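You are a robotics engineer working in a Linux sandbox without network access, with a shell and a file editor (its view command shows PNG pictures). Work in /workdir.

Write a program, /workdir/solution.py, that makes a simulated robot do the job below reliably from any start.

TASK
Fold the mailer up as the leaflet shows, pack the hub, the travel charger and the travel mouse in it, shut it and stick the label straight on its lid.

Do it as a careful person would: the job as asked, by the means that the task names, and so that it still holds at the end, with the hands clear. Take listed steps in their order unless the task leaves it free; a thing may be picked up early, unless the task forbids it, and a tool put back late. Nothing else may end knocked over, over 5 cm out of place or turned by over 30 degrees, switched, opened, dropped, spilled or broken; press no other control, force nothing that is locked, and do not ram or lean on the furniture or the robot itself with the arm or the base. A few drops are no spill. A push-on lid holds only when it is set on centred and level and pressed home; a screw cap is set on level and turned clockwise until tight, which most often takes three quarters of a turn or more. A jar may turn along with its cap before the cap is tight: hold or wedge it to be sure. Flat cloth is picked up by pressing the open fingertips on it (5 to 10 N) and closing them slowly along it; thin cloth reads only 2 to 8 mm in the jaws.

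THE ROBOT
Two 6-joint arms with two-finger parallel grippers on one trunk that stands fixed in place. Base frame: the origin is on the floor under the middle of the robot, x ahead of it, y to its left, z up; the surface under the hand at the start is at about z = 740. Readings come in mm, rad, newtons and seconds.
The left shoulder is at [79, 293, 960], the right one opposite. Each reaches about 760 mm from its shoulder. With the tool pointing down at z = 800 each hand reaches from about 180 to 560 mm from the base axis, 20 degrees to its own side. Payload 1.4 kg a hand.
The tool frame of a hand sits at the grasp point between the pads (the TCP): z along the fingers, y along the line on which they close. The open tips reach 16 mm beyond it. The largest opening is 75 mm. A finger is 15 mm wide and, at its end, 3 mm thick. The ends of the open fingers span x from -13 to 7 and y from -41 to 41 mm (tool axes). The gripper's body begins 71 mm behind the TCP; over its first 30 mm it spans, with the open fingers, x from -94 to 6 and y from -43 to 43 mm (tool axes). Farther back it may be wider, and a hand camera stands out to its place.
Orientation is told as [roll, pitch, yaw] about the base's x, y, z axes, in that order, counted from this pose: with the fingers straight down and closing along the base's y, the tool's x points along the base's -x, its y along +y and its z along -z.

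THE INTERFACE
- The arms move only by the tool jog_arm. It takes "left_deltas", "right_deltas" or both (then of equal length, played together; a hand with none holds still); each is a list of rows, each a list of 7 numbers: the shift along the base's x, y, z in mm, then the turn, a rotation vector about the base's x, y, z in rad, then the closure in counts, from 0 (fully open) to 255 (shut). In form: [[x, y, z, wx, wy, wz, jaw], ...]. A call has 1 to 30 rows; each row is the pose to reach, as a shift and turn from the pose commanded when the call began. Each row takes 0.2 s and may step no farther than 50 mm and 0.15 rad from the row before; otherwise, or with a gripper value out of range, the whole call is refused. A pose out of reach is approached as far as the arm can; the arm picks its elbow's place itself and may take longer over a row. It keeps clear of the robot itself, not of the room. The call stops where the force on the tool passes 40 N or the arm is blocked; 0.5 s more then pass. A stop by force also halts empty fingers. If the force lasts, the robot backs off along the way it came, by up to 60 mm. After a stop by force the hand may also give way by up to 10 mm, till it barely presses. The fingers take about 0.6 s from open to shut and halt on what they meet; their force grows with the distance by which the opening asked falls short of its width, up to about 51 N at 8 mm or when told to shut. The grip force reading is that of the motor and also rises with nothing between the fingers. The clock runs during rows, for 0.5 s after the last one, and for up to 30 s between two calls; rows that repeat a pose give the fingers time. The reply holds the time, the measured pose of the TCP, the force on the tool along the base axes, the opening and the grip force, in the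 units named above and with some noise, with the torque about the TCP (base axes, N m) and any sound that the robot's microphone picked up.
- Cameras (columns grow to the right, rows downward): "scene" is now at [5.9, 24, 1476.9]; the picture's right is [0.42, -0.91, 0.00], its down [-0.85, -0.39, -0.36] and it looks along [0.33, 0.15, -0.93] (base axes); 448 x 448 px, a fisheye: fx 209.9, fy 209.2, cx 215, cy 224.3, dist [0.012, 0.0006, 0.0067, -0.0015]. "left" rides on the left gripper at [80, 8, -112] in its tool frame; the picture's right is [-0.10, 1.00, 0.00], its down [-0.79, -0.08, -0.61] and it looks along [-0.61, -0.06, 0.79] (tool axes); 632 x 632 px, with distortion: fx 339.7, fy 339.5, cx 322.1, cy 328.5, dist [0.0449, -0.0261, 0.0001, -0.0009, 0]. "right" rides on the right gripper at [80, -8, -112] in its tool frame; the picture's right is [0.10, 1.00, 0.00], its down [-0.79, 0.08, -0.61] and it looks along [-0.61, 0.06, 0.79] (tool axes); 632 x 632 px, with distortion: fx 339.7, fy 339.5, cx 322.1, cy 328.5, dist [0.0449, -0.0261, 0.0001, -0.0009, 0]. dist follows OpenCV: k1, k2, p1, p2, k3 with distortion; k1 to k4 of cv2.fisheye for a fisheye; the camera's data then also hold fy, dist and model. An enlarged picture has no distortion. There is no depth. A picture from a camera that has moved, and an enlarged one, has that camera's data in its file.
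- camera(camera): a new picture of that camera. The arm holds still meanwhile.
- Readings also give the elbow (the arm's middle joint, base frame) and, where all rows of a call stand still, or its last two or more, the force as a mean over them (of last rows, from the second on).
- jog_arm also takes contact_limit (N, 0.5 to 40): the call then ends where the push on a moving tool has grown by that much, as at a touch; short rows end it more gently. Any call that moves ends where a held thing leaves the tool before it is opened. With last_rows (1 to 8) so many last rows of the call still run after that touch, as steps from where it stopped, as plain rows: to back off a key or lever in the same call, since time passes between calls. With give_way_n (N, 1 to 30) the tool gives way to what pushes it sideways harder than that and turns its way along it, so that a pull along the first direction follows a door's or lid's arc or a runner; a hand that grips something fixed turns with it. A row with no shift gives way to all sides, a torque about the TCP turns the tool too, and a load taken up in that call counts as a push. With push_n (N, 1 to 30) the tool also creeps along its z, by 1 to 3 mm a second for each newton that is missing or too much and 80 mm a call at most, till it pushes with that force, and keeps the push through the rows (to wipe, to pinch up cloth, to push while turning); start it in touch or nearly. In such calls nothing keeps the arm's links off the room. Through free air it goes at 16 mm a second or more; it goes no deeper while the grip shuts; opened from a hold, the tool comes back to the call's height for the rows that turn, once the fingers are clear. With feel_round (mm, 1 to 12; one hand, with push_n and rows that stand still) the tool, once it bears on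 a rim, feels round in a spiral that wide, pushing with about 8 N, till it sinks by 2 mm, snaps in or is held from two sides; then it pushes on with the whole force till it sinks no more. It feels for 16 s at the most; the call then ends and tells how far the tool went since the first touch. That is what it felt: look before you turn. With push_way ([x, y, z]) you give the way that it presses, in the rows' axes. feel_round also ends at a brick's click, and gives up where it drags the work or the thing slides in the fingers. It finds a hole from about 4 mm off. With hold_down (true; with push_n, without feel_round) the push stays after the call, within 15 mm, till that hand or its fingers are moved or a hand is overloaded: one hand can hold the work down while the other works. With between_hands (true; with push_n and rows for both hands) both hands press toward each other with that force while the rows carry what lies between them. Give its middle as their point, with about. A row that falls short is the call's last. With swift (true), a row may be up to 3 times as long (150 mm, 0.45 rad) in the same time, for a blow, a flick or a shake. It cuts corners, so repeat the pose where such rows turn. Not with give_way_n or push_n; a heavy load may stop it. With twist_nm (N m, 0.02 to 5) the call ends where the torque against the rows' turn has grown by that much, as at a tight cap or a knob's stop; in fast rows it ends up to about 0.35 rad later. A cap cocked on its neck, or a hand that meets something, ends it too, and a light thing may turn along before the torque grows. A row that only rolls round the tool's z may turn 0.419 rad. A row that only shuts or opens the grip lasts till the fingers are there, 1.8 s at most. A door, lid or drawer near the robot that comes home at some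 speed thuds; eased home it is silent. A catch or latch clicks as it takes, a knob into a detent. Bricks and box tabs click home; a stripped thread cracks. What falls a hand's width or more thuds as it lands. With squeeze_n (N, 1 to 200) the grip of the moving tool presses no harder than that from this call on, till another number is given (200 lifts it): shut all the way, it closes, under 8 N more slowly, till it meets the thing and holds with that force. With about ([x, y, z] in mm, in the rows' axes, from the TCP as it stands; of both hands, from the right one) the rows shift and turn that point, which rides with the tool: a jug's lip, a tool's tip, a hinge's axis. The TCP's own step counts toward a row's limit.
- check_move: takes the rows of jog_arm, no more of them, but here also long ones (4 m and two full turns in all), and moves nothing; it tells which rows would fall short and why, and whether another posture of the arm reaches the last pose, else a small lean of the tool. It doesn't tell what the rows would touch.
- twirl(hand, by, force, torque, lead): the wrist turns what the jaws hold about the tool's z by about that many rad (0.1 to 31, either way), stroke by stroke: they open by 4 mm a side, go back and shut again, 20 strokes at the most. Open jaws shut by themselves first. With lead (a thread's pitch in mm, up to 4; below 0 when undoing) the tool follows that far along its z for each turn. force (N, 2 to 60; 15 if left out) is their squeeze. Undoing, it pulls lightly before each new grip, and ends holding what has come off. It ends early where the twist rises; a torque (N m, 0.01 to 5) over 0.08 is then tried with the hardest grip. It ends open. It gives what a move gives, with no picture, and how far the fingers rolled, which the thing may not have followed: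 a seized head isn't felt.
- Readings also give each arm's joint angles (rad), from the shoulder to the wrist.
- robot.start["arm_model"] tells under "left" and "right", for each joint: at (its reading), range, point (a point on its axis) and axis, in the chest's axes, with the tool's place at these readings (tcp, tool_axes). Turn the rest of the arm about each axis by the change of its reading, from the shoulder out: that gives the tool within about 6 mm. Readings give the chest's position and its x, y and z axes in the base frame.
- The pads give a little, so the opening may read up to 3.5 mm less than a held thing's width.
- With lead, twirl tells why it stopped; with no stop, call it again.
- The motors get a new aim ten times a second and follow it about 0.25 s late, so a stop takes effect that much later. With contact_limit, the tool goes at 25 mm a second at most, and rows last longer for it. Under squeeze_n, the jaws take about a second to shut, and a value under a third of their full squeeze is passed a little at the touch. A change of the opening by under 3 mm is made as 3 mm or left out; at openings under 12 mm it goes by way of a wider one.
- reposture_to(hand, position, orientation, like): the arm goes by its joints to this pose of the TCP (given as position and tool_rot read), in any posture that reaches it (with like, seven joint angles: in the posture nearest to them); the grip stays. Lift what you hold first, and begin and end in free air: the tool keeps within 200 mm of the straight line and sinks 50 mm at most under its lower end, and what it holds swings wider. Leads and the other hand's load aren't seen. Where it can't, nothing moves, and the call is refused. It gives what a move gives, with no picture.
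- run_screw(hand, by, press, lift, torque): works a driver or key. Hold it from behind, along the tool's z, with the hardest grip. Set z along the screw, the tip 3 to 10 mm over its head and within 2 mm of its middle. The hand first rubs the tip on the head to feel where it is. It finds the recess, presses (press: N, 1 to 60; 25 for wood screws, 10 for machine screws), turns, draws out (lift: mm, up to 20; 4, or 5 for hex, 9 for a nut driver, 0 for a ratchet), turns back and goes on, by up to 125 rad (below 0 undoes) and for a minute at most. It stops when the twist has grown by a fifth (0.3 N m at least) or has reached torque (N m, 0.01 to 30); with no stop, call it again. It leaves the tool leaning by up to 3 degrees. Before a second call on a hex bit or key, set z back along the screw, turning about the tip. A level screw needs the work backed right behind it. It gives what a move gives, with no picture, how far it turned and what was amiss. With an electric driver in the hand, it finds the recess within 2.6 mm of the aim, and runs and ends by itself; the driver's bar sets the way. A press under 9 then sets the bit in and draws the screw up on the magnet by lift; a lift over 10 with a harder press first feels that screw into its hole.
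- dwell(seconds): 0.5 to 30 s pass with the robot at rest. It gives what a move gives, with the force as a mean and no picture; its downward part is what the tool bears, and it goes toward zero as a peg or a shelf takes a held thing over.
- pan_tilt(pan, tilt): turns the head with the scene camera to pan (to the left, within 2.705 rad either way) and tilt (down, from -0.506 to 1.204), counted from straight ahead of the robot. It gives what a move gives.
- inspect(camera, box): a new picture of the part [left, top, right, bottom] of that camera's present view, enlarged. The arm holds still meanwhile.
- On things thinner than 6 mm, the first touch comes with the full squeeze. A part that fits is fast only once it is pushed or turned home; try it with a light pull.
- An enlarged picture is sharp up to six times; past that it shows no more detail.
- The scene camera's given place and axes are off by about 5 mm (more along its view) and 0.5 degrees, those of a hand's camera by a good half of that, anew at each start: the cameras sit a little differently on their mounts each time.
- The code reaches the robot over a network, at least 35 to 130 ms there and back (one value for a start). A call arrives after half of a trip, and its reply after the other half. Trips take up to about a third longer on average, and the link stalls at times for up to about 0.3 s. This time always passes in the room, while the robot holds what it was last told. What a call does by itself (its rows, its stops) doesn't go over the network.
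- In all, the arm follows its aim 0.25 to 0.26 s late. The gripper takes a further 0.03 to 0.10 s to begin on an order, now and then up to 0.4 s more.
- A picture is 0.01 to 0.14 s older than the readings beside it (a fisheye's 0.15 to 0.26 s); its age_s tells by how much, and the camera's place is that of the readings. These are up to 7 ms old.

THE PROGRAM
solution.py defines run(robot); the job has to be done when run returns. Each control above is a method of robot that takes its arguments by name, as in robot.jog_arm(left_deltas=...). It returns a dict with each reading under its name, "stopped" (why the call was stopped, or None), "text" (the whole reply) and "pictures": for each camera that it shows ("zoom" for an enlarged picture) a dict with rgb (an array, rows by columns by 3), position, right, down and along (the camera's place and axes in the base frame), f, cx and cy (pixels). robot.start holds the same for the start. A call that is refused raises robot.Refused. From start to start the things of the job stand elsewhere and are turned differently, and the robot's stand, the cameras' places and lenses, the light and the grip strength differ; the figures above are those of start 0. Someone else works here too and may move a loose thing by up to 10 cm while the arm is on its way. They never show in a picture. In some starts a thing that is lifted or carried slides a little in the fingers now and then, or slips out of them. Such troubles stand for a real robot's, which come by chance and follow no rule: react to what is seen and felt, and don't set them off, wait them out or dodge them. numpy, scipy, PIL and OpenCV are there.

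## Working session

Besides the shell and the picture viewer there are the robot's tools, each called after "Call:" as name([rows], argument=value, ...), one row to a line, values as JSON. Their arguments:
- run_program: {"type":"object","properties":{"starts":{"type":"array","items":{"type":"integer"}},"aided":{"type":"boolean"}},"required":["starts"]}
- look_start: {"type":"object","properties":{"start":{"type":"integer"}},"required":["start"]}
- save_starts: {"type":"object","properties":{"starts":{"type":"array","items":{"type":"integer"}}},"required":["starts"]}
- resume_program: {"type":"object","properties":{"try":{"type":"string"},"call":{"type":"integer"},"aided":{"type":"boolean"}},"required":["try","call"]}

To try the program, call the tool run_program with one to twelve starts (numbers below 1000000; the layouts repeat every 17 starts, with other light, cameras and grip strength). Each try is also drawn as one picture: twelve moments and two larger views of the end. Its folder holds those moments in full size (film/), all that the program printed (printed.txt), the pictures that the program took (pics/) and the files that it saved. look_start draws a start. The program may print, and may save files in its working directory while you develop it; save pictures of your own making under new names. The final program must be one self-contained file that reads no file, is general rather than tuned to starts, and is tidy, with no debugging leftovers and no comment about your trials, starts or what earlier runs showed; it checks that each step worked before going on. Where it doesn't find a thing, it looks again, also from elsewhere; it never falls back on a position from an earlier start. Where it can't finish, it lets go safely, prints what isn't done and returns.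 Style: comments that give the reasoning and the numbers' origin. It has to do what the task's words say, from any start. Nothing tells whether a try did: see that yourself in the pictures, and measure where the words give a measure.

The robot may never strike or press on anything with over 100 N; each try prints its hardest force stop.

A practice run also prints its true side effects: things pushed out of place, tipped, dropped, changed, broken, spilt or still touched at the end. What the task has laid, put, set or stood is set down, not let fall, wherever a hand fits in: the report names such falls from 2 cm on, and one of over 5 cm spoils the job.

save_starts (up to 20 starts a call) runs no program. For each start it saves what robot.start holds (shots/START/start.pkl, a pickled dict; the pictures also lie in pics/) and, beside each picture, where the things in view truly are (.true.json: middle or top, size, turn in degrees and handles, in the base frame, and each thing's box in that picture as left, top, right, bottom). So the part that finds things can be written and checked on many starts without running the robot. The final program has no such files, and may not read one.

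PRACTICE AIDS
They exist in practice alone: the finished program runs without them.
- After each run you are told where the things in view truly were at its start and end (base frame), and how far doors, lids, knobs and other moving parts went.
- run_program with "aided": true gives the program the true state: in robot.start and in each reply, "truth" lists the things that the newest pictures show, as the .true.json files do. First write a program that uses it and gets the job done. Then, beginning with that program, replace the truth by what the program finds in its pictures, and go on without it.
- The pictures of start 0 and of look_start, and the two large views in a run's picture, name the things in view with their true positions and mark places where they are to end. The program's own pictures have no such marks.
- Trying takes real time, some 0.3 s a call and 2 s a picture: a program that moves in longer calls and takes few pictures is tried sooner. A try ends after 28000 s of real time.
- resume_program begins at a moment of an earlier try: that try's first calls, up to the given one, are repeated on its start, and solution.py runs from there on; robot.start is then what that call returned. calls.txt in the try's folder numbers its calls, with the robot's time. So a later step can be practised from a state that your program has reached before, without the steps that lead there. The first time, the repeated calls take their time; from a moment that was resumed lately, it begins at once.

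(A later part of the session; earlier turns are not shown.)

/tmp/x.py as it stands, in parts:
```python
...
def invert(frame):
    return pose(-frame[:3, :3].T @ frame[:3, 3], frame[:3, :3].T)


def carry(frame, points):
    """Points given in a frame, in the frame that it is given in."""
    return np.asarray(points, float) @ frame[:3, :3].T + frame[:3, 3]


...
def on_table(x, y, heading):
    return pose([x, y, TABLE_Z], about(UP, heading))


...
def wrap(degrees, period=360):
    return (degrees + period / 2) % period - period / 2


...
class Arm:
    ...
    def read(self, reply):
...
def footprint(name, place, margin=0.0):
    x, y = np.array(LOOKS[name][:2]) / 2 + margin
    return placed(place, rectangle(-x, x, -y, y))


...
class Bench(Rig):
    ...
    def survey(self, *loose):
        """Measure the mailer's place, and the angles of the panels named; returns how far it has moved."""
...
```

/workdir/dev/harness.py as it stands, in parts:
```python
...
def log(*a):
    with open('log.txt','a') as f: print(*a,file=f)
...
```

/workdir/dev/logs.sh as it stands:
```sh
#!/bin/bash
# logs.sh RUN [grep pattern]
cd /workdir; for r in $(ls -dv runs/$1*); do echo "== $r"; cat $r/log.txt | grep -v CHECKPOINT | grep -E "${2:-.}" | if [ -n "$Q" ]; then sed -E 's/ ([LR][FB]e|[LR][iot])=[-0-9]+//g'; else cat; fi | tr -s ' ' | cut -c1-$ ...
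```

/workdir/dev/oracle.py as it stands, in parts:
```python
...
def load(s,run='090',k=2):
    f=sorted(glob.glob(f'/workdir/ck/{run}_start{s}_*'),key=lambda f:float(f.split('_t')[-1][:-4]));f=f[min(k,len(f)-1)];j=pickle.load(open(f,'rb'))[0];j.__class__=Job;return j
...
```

```bash
cd /workdir
Q=1 T=22 dev/logs.sh 102_start106; Q=1 T=16 dev/logs.sh 102_start110
```

```text
== runs/102_start106
--- 3 the front and back walls [216] t=286.0
[230] survey [359.5 1. -5.8] err[-2.4 0.2 0.4] 0.99 floor:5 back:18 | box 361,1,742 h-6 F~-0
[230] dragged [359.5 1. -5.8] [355. 0. -5.]
[236] under: box 362,1,755 h-6 TILT 13 B=13 F~13 | l off [-0.3 -0.3 1.7] F [0 0 1] g68.8
[238] gripped: box 390,-2,791 h-6 TILT 61 B=61 F=5 | l off [-3.9 3.5 -3.3] F [ 0 -2 2] g2.6
[241] over: box 360,1,741 h-6 B~0 F=137 | l off [-2.7 2.5 -3.7] F [-5 2 8] g25.0
[242] over: box 360,1,741 h-6 B~0 F=141 | l off [-0.8 2.8 -3. ] F [-5 0 17] g25.2
[243] over: box 360,1,741 h-6 B~0 F=143 | l off [-0.3 2.6 -1.8] F [-2 -3 27] g25.2
[245] free: box 361,1,748 h-6 TILT 7 B=7 F=90 | l off [-0.6 1.8 -1.7] F [ 2 -1 0] g74.8
[248] cranked: box 391,-1,792 h-6 TILT 62 B=62 F=90 | l off [-7. 1.9 -0.6] F [-5 2 0] g74.8
[250] gripped: box 367,1,768 h-6 TILT 27 B=27 F=77 | l off [1.1 1.8 0. ] F [-3 2 0] g2.6
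[257] lid up: box 358,4,742 h-6 B=27 F=85 | l off [-0.2 3.1 -3.8] F [ 1 0 -2] g29.6
[261] back over: box 358,4,741 h-6 B~138 F~85 lid=19 tuck=1 | l off [ 4.6 1.7 -0.5] F [ 2 -1 1] g0.0
[264] trouble the left hand can't reach [513. 123. 907.]: box 358,4,741 h-6 B~138 F~85 lid=19 tuck=1 | l off [ 4.6 1.7 -0.5] F [ 2 -1 1] g0.0 | r off [-6.4 -1.9 -1.7] F [ 0 -4 28] g0.0
[271] survey [360.5 3.5 -6.4] err[ 1.6 0.7 -0.2] 0.98 back:-11 | box 358,3,741 h-6 F~85
[279] back over: box 358,3,742 h-6 B~138 F~85 lid=20 tuck=1 | l off [ 4.4 1.6 -2.5] F [ 2 -1 1] g0.0
[282] trouble the left hand can't reach [516. 124. 907.]: box 358,3,742 h-6 B~138 F~85 lid=20 tuck=1 | l off [ 4.4 1.6 -2.5] F [ 2 -1 1] g0.0 | r off [-6. -2.3 -3.6] F [ 0 -5 30] g0.0
[289] survey [360. 2.5 -6.4] err[ 1.1 0.7 -0.2] 0.98 back:-12 | box 358,2,742 h-6 F~85
EXC Stuck("the left hand can't reach [556. 48. 873.]") [('sol', 5), ('har', 147), ('e_m', 123), ('i_j', 82), ('f_f', 204), ('f_f', 187), ('f_f', 54), ('c_a', 243), ('c_a', 150)]
[298] exc: box 358,2,742 h-6 B=81 F~85
[298] exc: box 358,2,742 h-6 B=81 F~85 | l off [-4.7 3.4 -2.7] F [-1 0 -1] g0.0 | r off [-4.8 -1.7 -1.8] F [ 1 -3 27] g0.0
[array([237.7, 70.7, 19.7]), array([ 5.2, -196.8, 1. ])]
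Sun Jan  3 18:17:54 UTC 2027
== runs/102_start110
[633] sight label 0.45 [-1. 0.9 0.3] err[-0.2 0.9 0.6]
[639] pinched: box 359,-8,741 h-4 B~91 F~89 Lw=95 lid=88 tuck=92 | r off [ 0.6 0.4 -0.5] F [-2 0 2] g0.4
[640] peeled: box 359,-8,741 h-4 B~91 F~89 Lw=95 lid=88 tuck=92 | r off [ 1.4 -0.7 -0.8] F [ 0 -1 1] g0.4
[643] trouble a place is out of reach: box 359,-8,741 h-4 B~91 F~89 Lw=95 lid=88 tuck=92 | l off [-0.3 3.1 -2.2] F [0 0 1] g74.8 | r off [ 1.4 -0.7 -0.8] F [ 0 -1 1] g0.4
[649] survey [358. -8. -3.8] err[ 2.6 0.6 -0.1] 0.97 lid:90 | box 359,-8,741 h-4 B~91 F~89 Rw=90
[651] survey [358. -8. -3.8] err[ 2.6 0.6 -0.1] 0.97 | box 359,-8,741 h-4 B~91 F~89 Rw=90
[652] label [ 0.2 -44.2 0. ] 0.07 true [ -70.7 -466.1 193. ] 50.0
[696] trouble the label can't be found: box 359,-8,741 h-4 B~91 F~89 Rw=90 | l off [ 0.6 2.8 -1. ] F [0 0 0] g74.8 | r off [ 0.4 -0. 0.8] F [-2 2 -2] g74.7
[700] survey [358. -8. -3.8] err[ 2.6 0.6 -0.1] 0.97 lid:90 | box 359,-8,741 h-4 B~91 F~89 Rw=90
[702] survey [358. -8. -3.8] err[ 2.6 0.6 -0.1] 0.97 | box 359,-8,741 h-4 B~91 F~89 Rw=90
[703] label [ 4.7 -44.2 0. ] 0.07 true [ -73. -475.3 195. ] 82.0
[730] seek label (0.23,[465.5 546.8 88.8]) err[165.2 934.7 32.5]
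EXC Stuck('the label is out of reach') [('sol', 5), ('har', 147), ('e_m', 123), ('h_l', 165), ('h_l', 149)]
[733] exc: box 359,-8,741 h-4 B~91 F~89 Rw=90
[733] exc: box 359,-8,741 h-4 B~91 F~89 Rw=90 | l off [-0.4 0.2 -1.4] F [-1 0 0] g74.8 | r off [ 1. 0.5 -0.8] F [0 0 0] g74.7
[array([-103.4, 356.5, 251.5]), array([ -51.8, -346.8, 251.3])]
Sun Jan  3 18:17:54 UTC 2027
```

```bash
cd /workdir && dev/logs.sh 102_start108 | sed -n '/--- 4/,$p' | grep -v "ear over\|lifted\|raised" | cut -c1-210
```

```text
--- 4 the first side wall [283] t=450.6
[288] survey [350.5 -48. -4.8] err[ 0.2 1.3 -0.9] 0.98 lid:12 | box 358,-46,742 h-4 B=86 F~85 LFe=-12 Lw=-1 lid=7
[291] survey [356. -42.5 -4.8] err[ 0.7 0.8 -0.9] 0.98 lid:14 | box 363,-40,742 h-4 B=86 F~85 LFe=-12 Lw=-1 lid=7
[291] back gripped: box 363,-40,742 h-4 B=86 F~85 LFe=-12 Lw=-1 lid=7 | l off [-2. -0.1 -5.3] F [-1 0 9] g2.4
[302] righted: box 363,-39,741 h-4 B=87 F=92 Lw=-2 RBe=83 RFe=85 lid=7 | r off [-7.9 -1.1 -0.8] F [-6 -3 8] g0.0
[309] roll: box 362,-38,741 h-4 B=86 F~87 Lw=-2 RBe=89 RFe=90 Ri=50 Ro=89 Rt=98 | r off [ 0.9 2. -0.8] F [-1 0 2] g37.9
 # 311 stopped in row 5 (right hand): the held thing left the tool; the commanded pose is now the measured one
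[315] squeezed: box 362,-38,741 h-4 B=86 F~87 Lw=-2 RBe=90 RFe=90 Ri=112 Ro=90 Rt=68 | r off [1.1 3. 0.2] F [-1 -2 5] g14.7
 # 316 heard: click, click
[316] down: box 362,-38,741 h-4 B=86 F~87 Lw=-2 RBe=90 RFe=90 Ri=100 Ro=90 Rt=80 | r off [ 0.3 3.7 -0.9] F [ 2 -1 14] g23.7
[317] pressed: box 362,-38,742 h-4 B=87 F~88 Lw=-2 RBe=90 RFe=90 Ri=98 Ro=90 Rt=81 | r off [-0.2 0.1 -0.8] F [ 1 2 -1] g45.8
[322] survey [356.5 -41.5 -4.4] err[ 1.2 -0.2 -0.5] 0.98 lid:8 | box 363,-38,741 h-4 F~88 LFe=-12 Lw=-2 RFe=90 Ro=90 Rt=81
--- 5 the second side wall [323] t=544.6
[327] survey [360. -41. -4.4] err[ 2.7 0.3 -0.5] 0.99 lid:8 | box 365,-38,741 h-4 B~88 F=90 LFe=-12 RBe=90 RFe=90 Ri=98 Ro=90 Rt=81
[331] survey [395. -10.5 -25. ] err[ 2.8 -0.3 -0.1] 0.99 lid:9 | box 400,-7,742 h-25 B=88 F=90 LFe=-12 RBe=90 RFe=90 Ri=98 Ro=90 Rt=81
[331] front gripped: box 400,-7,742 h-25 B=88 F=90 LFe=-12 RBe=90 RFe=90 Ri=98 Ro=90 Rt=81 | r off [ 0.2 -1.3 -2.3] F [-3 -5 18] g2.5
[345] roll: box 399,-6,741 h-25 B~89 F=90 LBe=90 LFe=90 Li=45 Lo=90 Lt=99 RFe=90 Ri=98 Ro=90 Rt=81 | l off [ 0.4 -1. -0.3] F [-1 2 2] g36.3
 # 349 stopped in row 5 (left hand): the held thing left the tool; the commanded pose is now the measured one
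 # 350 heard: click, click
 # 350 stopped (left hand): the held thing left the tool; the commanded pose is now the measured one
[353] squeezed: box 405,-15,742 h-26 B=89 F=90 LBe=90 LFe=90 Li=99 Lo=90 Lt=81 Lw=-1 Rt=81 | l off [ 2.4 -3.7 1.7] F [ 1 -1 6] g14.5
[354] down: box 407,-24,741 h-27 B=89 F=90 LBe=90 LFe=90 Li=98 Lo=90 Lt=82 Lw=-1 Rt=81 | l off [ -0.6 -10.4 -6.7] F [-2 4 11] g25.1
[356] squeezed: box 411,-20,742 h-27 B=89 F=90 LBe=90 LFe=90 Li=98 Lo=90 Lt=83 Lw=-1 Rt=81 | l off [ 0.3 -4.7 -0.8] F [0 2 6] g14.2
[357] down: box 411,-22,741 h-27 B=89 F=90 LBe=90 LFe=90 Li=98 Lo=90 Lt=83 Lw=-1 Rt=81 | l off [ 0.5 -7.1 -2.7] F [-1 1 18] g23.2
[359] squeezed: box 411,-20,742 h-27 B=89 F=90 LBe=90 LFe=90 Li=96 Lo=90 Lt=84 Lw=-1 Rt=81 | l off [ 0.4 -3.8 -0.2] F [-1 3 5] g14.5
[360] down: box 411,-26,741 h-27 B=90 F=90 LBe=90 LFe=90 Li=93 Lo=90 Lt=87 Lw=-1 Rt=81 | l off [ 0.3 -9.5 -3.4] F [-3 3 27] g22.3
[362] pressed: box 407,-14,741 h-28 B~89 F=89 LBe=90 LFe=90 Li=92 Lo=90 Lt=87 Lw=-1 Rt=81 lid=5 | l off [ 1. -1.1 -1.5] F [ 0 -1 -1] g45.4
[365] trouble the side wall's tabs didn't click: box 407,-14,741 h-28 B~89 F=89 LBe=90 LFe=90 Li=92 Lo=90 Lt=87 Lw=-1 Rt=81 lid=5 | l off [ 1. -1.1 -1.5] F [ 0 -1 -1] g45.4 | r off [-0.5 1.3 -0.7] F [1 1 0] g30
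[371] survey [401.5 -17.5 -28.4] err[ 2.2 -0.3 -0.5] 0.99 lid:10 Louter:90 | box 407,-14,741 h-28 B~89 F~89 RBe=90 RFe=90 Ri=98 Ro=90 Rt=81
[376] survey [403. -18.5 -28.2] err[ 1.7 -0.3 -0.3] 0.99 lid:10 | box 409,-15,741 h-28 B=90 F=90 LFe=90 RBe=90 RFe=90 Ri=98 Ro=90 Rt=81 lid=5
[379] survey [396.5 -11. -25.8] err[2.3 0.2 0.1] 0.99 lid:10 | box 402,-8,742 h-26 B=90 F=90 LFe=90 RBe=90 RFe=90 Ri=98 Ro=90 Rt=81 lid=5
[379] front gripped: box 402,-8,742 h-26 B=90 F=90 LFe=90 RBe=90 RFe=90 Ri=98 Ro=90 Rt=81 lid=5 | r off [ 0.6 -1. -1.4] F [0 2 9] g2.4
[381] roll: box 402,-7,742 h-26 B~89 F=90 LBe=90 LFe=90 Li=92 Lo=90 Lt=87 RFe=90 Ri=98 Ro=90 Rt=81 | l off [-0.6 -1.2 -0.9] F [-2 2 0] g39.0
[386] squeezed: box 408,-18,742 h-27 B=90 F=90 LBe=90 LFe=90 Li=93 Lo=90 Lt=88 Lw=-1 Rt=81 | l off [ 2.1 -5.9 -0. ] F [-2 2 3] g14.8
[387] down: box 412,-25,742 h-28 B=90 F=89 LBe=90 LFe=90 Li=92 Lo=90 Lt=88 Lw=-1 Rt=81 | l off [ 0.4 -9.6 -5.8] F [ 3 2 12] g24.6
[389] squeezed: box 414,-21,741 h-28 B=90 F=89 LBe=90 LFe=90 Li=93 Lo=90 Lt=88 Lw=-1 Rt=81 | l off [-0.4 -4.2 -0.3] F [1 1 5] g14.5
[390] down: box 415,-24,741 h-27 B=90 F=89 LBe=90 LFe=90 Li=92 Lo=90 Lt=88 Lw=-1 Rt=81 | l off [ 0.3 -7. -2.6] F [-2 2 19] g22.9
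[392] squeezed: box 412,-20,742 h-28 B=90 F=89 LBe=90 LFe=90 Li=92 Lo=90 Lt=88 Lw=-1 Rt=81 | l off [ 0.4 -3.5 0.4] F [-1 3 5] g14.7
[393] down: box 412,-27,741 h-27 B=90 F=89 LBe=90 LFe=90 Li=90 Lo=90 Lt=90 Lw=-1 Rt=81 | l off [ 1.3 -10.1 -3.1] F [-4 4 27] g22.2
[395] pressed: box 410,-15,741 h-29 B~89 F=89 LBe=90 LFe=90 Li=90 Lo=90 Lt=90 Lw=-1 Rt=81 lid=5 | l off [ 2.1 -1.4 -1.1] F [ 3 -2 -2] g45.4
[398] trouble the side wall's tabs didn't click: box 410,-15,741 h-29 B~89 F=89 LBe=90 LFe=90 Li=90 Lo=90 Lt=90 Lw=-1 Rt=81 lid=5 | l off [ 2.1 -1.4 -1.1] F [ 3 -2 -2] g45.4 | r off [-1.1 1. 1.1] F [-2 0 0] g30
[404] survey [404. -18. -29.4] err[ 1.7 0.2 -0.5] 0.98 lid:10 Louter:92 | box 410,-15,741 h-29 B~90 F~89 RBe=90 RFe=90 Ri=98 Ro=90 Rt=81
[410] survey [405. -19.5 -29.4] err[ 1.7 -0.3 -0.5] 0.98 lid:10 | box 411,-16,742 h-29 B=90 F=90 LFe=90 RBe=90 RFe=90 Ri=98 Ro=90 Rt=81 lid=5
[413] survey [396.5 -9. -25.4] err[ 2.3 1.2 -0.5] 0.99 lid:10 | box 402,-7,742 h-25 B=90 F=90 LFe=90 RBe=90 RFe=90 Ri=98 Ro=90 Rt=81 lid=5
[413] front gripped: box 402,-7,742 h-25 B=90 F=90 LFe=90 RBe=90 RFe=90 Ri=98 Ro=90 Rt=81 lid=5 | r off [-0.7 0.5 -2.5] F [1 1 7] g2.5
[415] roll: box 402,-7,742 h-25 B~89 F=90 LBe=90 LFe=90 Li=90 Lo=90 Lt=90 RFe=90 Ri=98 Ro=90 Rt=81 | l off [-1. -1.5 -0.9] F [-2 2 1] g39.0
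[420] squeezed: box 409,-18,742 h-27 B=90 F=90 LBe=90 LFe=90 Li=91 Lo=90 Lt=90 Lw=-1 Rt=81 | l off [ 3.1 -6.4 0.2] F [-2 2 3] g14.5
[421] down: box 412,-22,741 h-28 B=90 F=89 LBe=90 LFe=90 Li=91 Lo=90 Lt=90 Lw=-1 Rt=81 | l off [ 0.3 -8.2 -5.9] F [-1 5 12] g24.8
[423] squeezed: box 412,-20,742 h-27 B=90 F=89 LBe=90 LFe=90 Li=91 Lo=90 Lt=90 Lw=-1 Rt=81 | l off [ 0.5 -5.8 -0.6] F [0 1 6] g14.4
[424] down: box 412,-20,741 h-27 B=90 F=89 LBe=90 LFe=90 Li=90 Lo=90 Lt=90 Lw=-1 Rt=81 | l off [ 0.3 -6.8 -2.5] F [-3 3 19] g23.2
[426] squeezed: box 410,-17,742 h-27 B=90 F=89 LBe=90 LFe=90 Li=91 Lo=90 Lt=89 Lw=-1 Rt=81 | l off [ 1.7 -3.2 0.3] F [1 2 6] g14.5
[427] down: box 410,-22,741 h-27 B=90 F=89 LBe=90 LFe=90 Li=88 Lo=90 Lt=92 Lw=-1 Rt=81 | l off [ 2.3 -9.2 -3.2] F [-6 4 26] g22.2
[429] pressed: box 410,-17,741 h-27 B~89 F=89 LBe=90 LFe=90 Li=89 Lo=90 Lt=91 Lw=-1 Rt=81 lid=6 | l off [ 2.1 -0.5 -1.2] F [ 2 -1 -1] g45.8
EXC Stuck("the side wall's tabs didn't click") [('sol', 5), ('har', 147), ('e_m', 123), ('i_j', 97), ('f_f', 379), ('f_f', 349), ('e_m', 200)]
[432] exc: box 410,-17,741 h-27 B~89 F=89 LBe=90 LFe=90 Li=89 Lo=90 Lt=91 Lw=-1 Rt=81 lid=6
[432] exc: box 410,-17,741 h-27 B~89 F=89 LBe=90 LFe=90 Li=89 Lo=90 Lt=91 Lw=-1 Rt=81 lid=6 | l off [ 2.1 -0.5 -1.2] F [ 2 -1 -1] g45.8 | r off [-0.8 2.3 0.6] F [-2 0 -1] g30.4
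[array([ -5.9, 101.6, 72.7]), array([ 48.6, -206.7, 110.6])]
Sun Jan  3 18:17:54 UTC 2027
```

```bash
cd /workdir && Q=1 dev/logs.sh 102_start110 "note|\] survey.* [0-9.]+ \|" | tail -8 | cut -c1-170; Q=1 dev/logs.sh 102_start106 "note"; Q=1 dev/logs.sh 102_start111 | sed -n '/--- 11/,$p' | cut -c1-200; Q=1 dev/logs.sh 102_start115 | grep -B3 -A3 "passed its" | cut -c1-200;  Q=1 dev/logs.sh 102_start114 | sed -n '/--- 12/,$p' | cut -c1-170
```

```text
[609] survey [357.5 -9. -3.8] err[ 2.1 -0.4 -0.1] 0.96 | box 359,-8,741 h-4 B~91 F~89 Rw=90
[610] survey [358. -8. -3.8] err[ 2.6 0.6 -0.1] 0.97 | box 359,-8,741 h-4 B~91 F~89 Rw=90
[627] survey [357. -8.5 -3.8] err[ 1.6 0.1 -0.1] 0.97 | box 359,-8,741 h-4 B~91 F~89 Rw=90
[628] survey [357.5 -9. -3.8] err[ 2.1 -0.4 -0.1] 0.96 | box 359,-8,741 h-4 B~91 F~89 Rw=90
[629] survey [358. -8. -3.8] err[ 2.6 0.6 -0.1] 0.97 | box 359,-8,741 h-4 B~91 F~89 Rw=90
[651] survey [358. -8. -3.8] err[ 2.6 0.6 -0.1] 0.97 | box 359,-8,741 h-4 B~91 F~89 Rw=90
[702] survey [358. -8. -3.8] err[ 2.6 0.6 -0.1] 0.97 | box 359,-8,741 h-4 B~91 F~89 Rw=90
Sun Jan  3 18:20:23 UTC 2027
== runs/102_start106
[113] note 1 -1 (147.00,[290.5 -10. 0. ]) (68.00,[355. 0. -5.]) (202.00,[385. 120. 0.]) (50.00,[355. -10. 0.]) (0.00,[355. -10. 0.])
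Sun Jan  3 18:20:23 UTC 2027
--- 11 shutting the lid [505] t=826.6
[509] above: box 353,-12,741 h0 B=89 Lw=93 lid=-9 tuck=66
[510] led: box 353,-12,741 h0 B=91 F=90 Lw=93 Rw=91 lid=48 tuck=96 | r off [ 0.3 -1.9 -2.2] F [1 1 4] g42.3 | l off [-0.3 -0.5 0.9] F [0 1 1] g0.0
[512] led: box 355,-12,741 h1 B=91 F=90 Lw=93 Rw=91 lid=71 tuck=108 | r off [ 1.4 -3.5 -0. ] F [-3 -1 3] g42.3 | l off [-2.3 -0.4 -0.7] F [ 2 -1 -1] g0.0
[513] rolled: box 355,-12,741 h1 B=91 F=90 Lw=93 Rw=91 lid=76 tuck=101 | r off [-0.1 -2.2 -1.4] F [-2 -1 2] g42.1 | l off [-2.3 -0.4 -0.7] F [ 2 -1 0] g0.0
[514] rolled: box 355,-12,741 h1 B=91 F=90 Lw=93 Rw=91 lid=80 tuck=98 | r off [ 2.5 -1.6 0.3] F [-2 -1 10] g42.1 | l off [-2.2 -0.3 -0.8] F [2 0 0] g0.0
[515] rolled: box 355,-12,741 h1 B=90 F=90 Lw=93 Rw=91 lid=81 tuck=97 | r off [ 4.4 -4.6 3.3] F [-4 -2 28] g41.7 | l off [-1.9 -0.4 -0.7] F [ 3 -1 -1] g0.0
[516] home: box 355,-12,741 h1 B=90 F=90 Lw=93 Rw=91 lid=81 tuck=97 | l off [-1.9 -0.4 -0.7] F [3 0 0] g0.0 | r off [ 4.4 -4.7 3.3] F [-3 -2 28] g41.9
[522] free: box 355,-12,741 h1 F~89 Lw=93 Rw=91
[523] survey [361.5 -11. 0.8] err[ 0.5 -2. 0. ] 0.98 | box 355,-12,741 h1 F~89 Lw=93 Rw=91
[527] shut 83.50: box 355,-12,741 h1 B=90 F~89 Lw=93 lid=81 tuck=97
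--- 12 the label [528] t=879.5
[530] survey [361.5 -11. 0.8] err[ 0.5 -2. 0. ] 0.98 | box 355,-12,741 h1 B~90 F~89 Rw=91
[531] label [ 22.4 -44.8 2. ] 0.05 true [ 145.2 -448.6 74. ] -32.0
[540] seek label (0.66,[ 512.9 -455.4 -31.1]) err[0.8 0.2 0.1]
[545] note (1,0,55,15.00) [361.5 -11. 0.8]
[549] sight label 0.59 [-0.9 -0.7 0.1] err[-0.1 -0.5 0.2]
[554] pinched: box 355,-12,741 h1 B~90 F~89 Lw=93 lid=81 tuck=97 | r off [ 0.6 -0.9 -0. ] F [-1 1 2] g0.3
[555] peeled: box 355,-12,741 h1 B~90 F~89 Lw=93 lid=81 tuck=97 | r off [ 0.9 -0.3 -2.3] F [-1 0 -1] g0.3
[560] label 14.50 11.50 0.88 true [ 18.8 -14.3 97. ] 4.0
[564] label -2.00 -1.00 0.99 true [ 8.6 -22.2 106. ] -6.0
[566] laid: box 355,-12,741 h1 B=90 F=90 Lw=93 lid=81 tuck=97 | r off [ 1.1 -0.7 5.4] F [0 0 4] g0.4
[571] out: box 355,-12,741 h1 B=91 F=90 Lw=93 Rw=91 lid=80 tuck=98 | r off [ 1.3 -0.9 0.6] F [0 0 0] g8.7 | l off [-0.3 -0. 7. ] F [ 3 6 19] g0.0
[590] stuck: box 343,-3,741 h0 B~91 F~89 Lw=93 Rw=91
[592] survey [348.5 -2. -0.4] err[-0.5 -2.1 -0.2] 0.67 | box 343,-3,741 h0 B~91 F~89 Rw=91
[593] label [ 2.8 -22.6 -0.9] 0.61 true [ 0. -24. 68.] -1.0
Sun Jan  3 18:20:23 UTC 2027
[180] gripped: box 428,73,741 h22 B~0 | l off [1.6 0.5 1.5] F [1 0 3] g34.4
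[197] seek hub (0.45,[569.8 387. -29.6]) err[-1. -1.2 0.5]
--- 2 opening the blank [200] t=200.0
 # 208 stopped in row 2 (right hand): the force on the tool passed its limit at 62 N (the readings are from after the stop); the commanded pose is now the measured one
 # 211 stopped in row 2 (right hand): the force on the tool passed its limit at 50 N (the readings are from after the stop); the commanded pose is now the measured one
[217] dragged [318.5 -5.1 9.2] [291.5 -10. 0. ]
[231] dragged [291. -11.1 0.5] [291.5 -10. 0. ]
[239] tipped: box 284,-6,750 h0 TILT 14 B~14 F~-14 | r off [-1.7 1. 1.3] F [2 1 1] g0.0
--- 12 the label [606] t=998.1
[608] survey [360.5 -12. -0.8] err[ 1.7 0.2 -0.1] 0.98 | box 360,-8,741 h-1 F~90 Rw=93
[609] label [-22.2 -46. -7.8] 0.03 true [ 79.9 -452.7 74. ] -11.0
[618] seek label (0.64,[ 432.6 -464.6 -11.1]) err[-0.8 1.2 0.6]
[623] note (1,0,55,15.00) [360.5 -12. -0.8]
[627] sight label 0.59 [-2.5 -1. 0.1] err[-3.3 0.2 0.7]
[633] pinched: box 360,-8,741 h-1 B~90 F~90 Lw=92 lid=81 tuck=97 | r off [-0.3 -0.7 -0.2] F [-1 2 3] g0.3
 # 634 stopped in row 13 (right hand): the held thing left the tool; the commanded pose is now the measured one
[637] peeled: box 360,-8,741 h-1 B~90 F~90 Lw=92 lid=81 tuck=97 | r off [-0.7 -0.1 -0. ] F [-1 0 0] g0.0
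[642] label -14.50 -19.00 0.15 true [ 70.9 -450.8 74. ] -8.0
[645] trouble the label hasn't come off its feeder: box 360,-8,741 h-1 B=90 F=90 Lw=92 Rw=93 lid=81 tuck=97 | l off [ 0.9 -0.6 2.9] F [-2 1 0] g0.0 | r off [-0.3 -0.4 0.2
[651] survey [360.5 -12. -0.8] err[ 1.7 0.2 -0.1] 0.98 lid:84 | box 360,-8,741 h-1 F~90 Rw=93
[653] survey [360. -12. -0.6] err[1.2 0.2 0.1] 0.98 | box 360,-8,741 h-1 F~90 Rw=93
[654] label [ 0.6 -40.7 -10.6] 0.03 true [ 70.9 -450.8 74. ] -8.0
[663] seek label (0.64,[ 423.6 -462.9 -8.9]) err[-0.7 0.9 -0.2]
[668] note (1,0,55,15.00) [360. -12. -0.6]
[672] sight label 0.59 [-2.5 -1.1 0.3] err[-3.2 -0.2 0.1]
[677] pinched: box 360,-8,741 h-1 B~90 F~90 Lw=92 lid=81 tuck=97 | r off [ 2. -2.4 2.4] F [-4 2 3] g0.3
[678] peeled: box 360,-8,741 h-1 B~90 F~90 Lw=92 lid=81 tuck=97 | r off [0.2 0. 0.4] F [ 0 0 -2] g0.0
[683] label 22.00 13.00 0.81 true [24.2 -9.6 93. ] 6.0
[687] label -2.00 0.00 0.99 true [ 9.4 -20.8 106. ] -5.0
[689] laid: box 360,-8,741 h-1 B=90 F=90 Lw=92 lid=83 tuck=96 | r off [ 1. -1.3 3.5] F [ 0 -1 3] g0.0
[693] out: box 360,-8,741 h-1 B=91 F=89 Rw=93 lid=85 tuck=94 | r off [ 1.2 -2.1 -0.5] F [0 0 0] g10.1 | l off [-2.1 0.4 5.8] F [ 2 4 15] g0.0
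[713] stuck: box 359,-3,741 h-1 F~89 Lw=92
[715] survey [359.5 -7.5 -1. ] err[ 1.7 -0.3 -0.3] 0.67 | box 359,-3,741 h-1 F~89 Rw=92
[716] label [ 0.6 -23.5 -0.6] 0.98 true [ -0.6 -24. 60. ] -1.0
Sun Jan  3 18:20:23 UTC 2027
```

```bash
cd /workdir && cat > dev/goods.py <<'E'
import sys;sys.path.insert(0,'/workdir/dev')
from harness import *
for r in [r for a in sys.argv[1:] for r in sorted(glob.glob(f'runs/{a}_*'))]:
    L=open(r+'/log.txt').read();m=re.search(r'--- 11 .*?\[(\d+)\]',L)
    if not m: continue
    for f in sorted(glob.glob(r+'/snaps/*survey.pkl'))[::-1]:
        if int(os.path.basename(f)[:4])>int(m[1]): continue
        T={t['name']:t for t in pickle.load(open(f,'rb'))['truth']}
        if all(g in T for g in GOODS): break
    b=T['mailer'];B=invert(on_table(*b['centre'][:2],b['yaw']+90));o=r[5:]
    for g in GOODS:
        t=T[g];p=carry(B,t['centre']);h=wrap(t['yaw']-b['yaw']-90+90*(g!='hub')-BERTHS[g].heading,180)
        c=footprint(g,[p[0],p[1],h+BERTHS[g].heading])
        o+=f" | {g[-5:]} {p[0]:.0f},{p[1]:.0f},{p[2]:.0f} h{h:.0f} t{t['tilt']} x[{c[:,0].min():.0f},{c[:,0].max():.0f}]"
    s=re.findall(r'shut ([\d.]+).*lid=(\d+)',L);print(o,s)
E
python dev/goods.py 098 102; Q=1 dev/logs.sh 102_start110 | sed -n '/--- 12/,/sight/p' | cut -c1-200
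```

```text
098_start68 | hub 32,-39,11 h0 t0 x[15,49] | arger -17,-43,14 h0 t0 x[-49,15] | mouse 7,45,15 h-2 t0 x[-42,55] [('90.00', '88')]
098_start69 | hub 31,-42,11 h0 t0 x[14,48] | arger -19,-44,14 h0 t0 x[-51,13] | mouse 2,46,15 h0 t0 x[-46,49] [('90.00', '88')]
098_start70 | hub 31,-38,11 h0 t0 x[14,48] | arger -18,-45,14 h0 t0 x[-50,14] | mouse 7,45,15 h1 t0 x[-41,55] [('90.00', '88')]
098_start71 | hub 31,-42,11 h0 t0 x[14,48] | arger -19,-45,14 h0 t0 x[-51,13] | mouse 3,44,15 h-1 t0 x[-44,51] [('90.00', '88')]
098_start73 | hub 32,-42,11 h0 t0 x[15,49] | arger -18,-46,14 h0 t0 x[-50,14] | mouse 5,44,15 h-1 t0 x[-43,53] [('90.00', '88')]
098_start74 | hub 33,-41,11 h0 t0 x[16,50] | arger -16,-47,14 h1 t0 x[-49,16] | mouse 7,44,15 h0 t0 x[-41,54] [('90.00', '88')]
098_start75 | hub 32,-42,11 h0 t0 x[15,49] | arger -18,-46,14 h0 t0 x[-50,14] | mouse 8,44,15 h0 t0 x[-40,55] [('90.00', '88')]
098_start76 | hub 34,-40,11 h0 t0 x[17,51] | arger -15,-42,14 h0 t0 x[-47,17] | mouse 2,44,15 h-1 t0 x[-46,50] [('90.00', '88')]
098_start80 | hub 30,-42,11 h0 t0 x[13,47] | arger -19,-45,14 h-1 t0 x[-51,14] | mouse 6,46,15 h-2 t0 x[-43,54] [('90.00', '88')]
102_start102 | hub 31,-42,11 h0 t0 x[14,48] | arger -18,-44,14 h0 t0 x[-50,14] | mouse 7,47,15 h-1 t0 x[-41,55] [('90.00', '88')]
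102_start103 | hub 31,-42,11 h-1 t0 x[13,49] | arger -18,-43,14 h-1 t0 x[-50,14] | mouse 5,45,15 h1 t0 x[-43,53] [('90.00', '88')]
102_start104 | hub 31,-41,11 h0 t0 x[14,48] | arger -18,-44,14 h0 t0 x[-50,14] | mouse 7,46,15 h0 t0 x[-40,55] [('90.00', '88')]
102_start105 | hub 33,-41,11 h0 t0 x[16,50] | arger -16,-44,14 h0 t0 x[-48,16] | mouse 7,44,15 h-1 t0 x[-41,55] [('90.00', '88')]
102_start109 | hub 32,-41,11 h1 t0 x[14,50] | arger -17,-46,14 h1 t0 x[-49,15] | mouse 7,46,15 h1 t0 x[-41,55] [('90.00', '88')]
102_start110 | hub 32,-41,11 h-1 t0 x[14,50] | arger -17,-45,14 h-1 t0 x[-49,15] | mouse 4,45,15 h-3 t0 x[-45,53] [('90.00', '88')]
102_start111 | hub 31,-41,11 h0 t0 x[14,48] | arger -21,-46,14 h1 t0 x[-53,11] | mouse 6,43,15 h-2 t0 x[-42,54] [('83.50', '81')]
102_start114 | hub 32,-41,11 h0 t0 x[15,49] | arger -18,-44,14 h0 t0 x[-50,14] | mouse -2,47,15 h0 t0 x[-49,46] [('83.50', '81')]
102_start115 | hub 33,-41,11 h0 t0 x[16,50] | arger -16,-45,14 h0 t0 x[-48,16] | mouse 3,47,15 h0 t0 x[-44,50] [('90.00', '88')]
102_start116 | hub 32,-42,11 h1 t0 x[14,50] | arger -17,-46,14 h1 t0 x[-49,15] | mouse 5,46,15 h-1 t0 x[-43,53] [('90.00', '88')]
--- 12 the label [541] t=900.4
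[543] survey [358. -8. -3.8] err[ 1.6 0.6 -0.1] 0.97 | box 360,-8,741 h-4 B~91 F~89 Rw=91
[544] label [ 5.3 -46. 0. ] 0.09 true [ 55.1 -386.1 74. ] 13.0
[553] seek label (0.65,[ 387.1 -397.5 9.6]) err[ 0.8 -0. 0.3]
[558] note (-1,0,55,15.00) [355. -10. 15.]
 # 563 left hand out of reach, approached as far as the arm can: row 1 (row 1: the arm would meet the other arm; short by 11.0 mm and 0.035 rad)
 # 563 right hand out of reach, approached as far as the arm can: row 1 (row 1: the arm would meet the other arm; short by 7.0 mm and 0.017 rad)
 # 566 left hand out of reach, approached as far as the arm can: row 1 (row 1: the arm would meet the other arm; short by 23.0 mm and 0.035 rad)
 # 566 right hand out of reach, approached as far as the arm can: row 1 (row 1: the arm would meet the other arm; short by 12.0 mm and 0.035 rad)
 # 569 left hand out of reach, approached as far as the arm can: row 1 (row 1: the arm would meet the other arm; short by 21.0 mm and 0.035 rad)
 # 569 right hand out of reach, approached as far as the arm can: row 1 (row 1: the arm would meet the other arm; short by 19.0 mm and 0.052 rad)
 # 569 stopped in row 1 (left hand): the arm was blocked (hand on something outside); the commanded pose is now the measured one
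[575] survey [357. -8. -3.8] err[ 0.6 0.6 -0.1] 0.97 | box 360,-8,741 h-4 B~91 F~89 Rw=91
[576] survey [357.5 -9. -3.8] err[ 1.1 -0.4 -0.1] 0.96 | box 360,-8,741 h-4 B~91 F~89 Rw=91
[577] survey [358. -8. -3.8] err[ 1.6 0.6 -0.1] 0.97 | box 360,-8,741 h-4 B~91 F~89 Rw=91
 # 582 left hand out of reach, approached as far as the arm can: row 1 (row 1: the arm would meet the other arm; short by 11.0 mm and 0.017 rad)
 # 582 right hand out of reach, approached as far as the arm can: row 1 (row 1: the arm would meet the other arm; short by 7.0 mm and 0.017 rad)
 # 585 left hand out of reach, approached as far as the arm can: row 1 (row 1: the arm would meet the other arm; short by 13.0 mm and 0.017 rad)
 # 585 right hand out of reach, approached as far as the arm can: row 1 (row 1: the arm would meet the other arm; short by 13.0 mm and 0.035 rad)
 # 585 stopped in row 1 (left hand): the arm was blocked (hand on something outside); the commanded pose is now the measured one
[591] survey [357. -8.5 -3.8] err[ 1.6 0.1 -0.1] 0.97 | box 359,-8,741 h-4 B~91 F~89 Rw=91
[592] survey [357.5 -9. -3.8] err[ 2.1 -0.4 -0.1] 0.96 | box 359,-8,741 h-4 B~91 F~89 Rw=91
[593] survey [358. -8. -3.8] err[ 2.6 0.6 -0.1] 0.97 | box 359,-8,741 h-4 B~91 F~89 Rw=91
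 # 599 left hand out of reach, approached as far as the arm can: row 1 (row 1: the arm would meet the other arm; short by 9.0 mm and 0.017 rad)
 # 599 right hand out of reach, approached as far as the arm can: row 1 (row 1: the arm would meet the other arm; short by 7.0 mm and 0.017 rad)
 # 602 left hand out of reach, approached as far as the arm can: row 1 (row 1: the arm would meet the other arm; short by 12.0 mm and 0.017 rad)
 # 602 right hand out of reach, approached as far as the arm can: row 1 (row 1: the arm would meet the other arm; short by 13.0 mm and 0.035 rad)
 # 602 stopped in row 1 (left hand): the arm was blocked (hand on something outside); the commanded pose is now the measured one
[608] survey [357. -8.5 -3.8] err[ 1.6 0.1 -0.1] 0.97 | box 359,-8,741 h-4 B~91 F~89 Rw=90
[609] survey [357.5 -9. -3.8] err[ 2.1 -0.4 -0.1] 0.96 | box 359,-8,741 h-4 B~91 F~89 Rw=90
[610] survey [358. -8. -3.8] err[ 2.6 0.6 -0.1] 0.97 | box 359,-8,741 h-4 B~91 F~89 Rw=90
 # 616 left hand out of reach, approached as far as the arm can: row 1 (row 1: the arm would meet the other arm; short by 13.0 mm and 0.035 rad)
 # 616 right hand out of reach, approached as far as the arm can: row 1 (row 1: the arm would meet the other arm; short by 6.0 mm and 0.017 rad)
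 # 618 left hand out of reach, approached as far as the arm can: row 1 (row 1: the arm would meet the other arm; short by 12.0 mm and 0.017 rad)
 # 618 right hand out of reach, approached as far as the arm can: row 1 (row 1: the arm would meet the other arm; short by 11.0 mm and 0.035 rad)
 # 621 left hand out of reach, approached as far as the arm can: row 1 (row 1: the arm would meet the other arm; short by 18.0 mm and 0.035 rad)
 # 621 right hand out of reach, approached as far as the arm can: row 1 (row 1: the arm would meet the other arm; short by 18.0 mm and 0.035 rad)
 # 621 stopped in row 1 (left hand): the arm was blocked (hand on something outside); the commanded pose is now the measured one
[627] survey [357. -8.5 -3.8] err[ 1.6 0.1 -0.1] 0.97 | box 359,-8,741 h-4 B~91 F~89 Rw=90
[628] survey [357.5 -9. -3.8] err[ 2.1 -0.4 -0.1] 0.96 | box 359,-8,741 h-4 B~91 F~89 Rw=90
[629] survey [358. -8. -3.8] err[ 2.6 0.6 -0.1] 0.97 | box 359,-8,741 h-4 B~91 F~89 Rw=90
[633] sight label 0.45 [-1. 0.9 0.3] err[-0.2 0.9 0.6]
```

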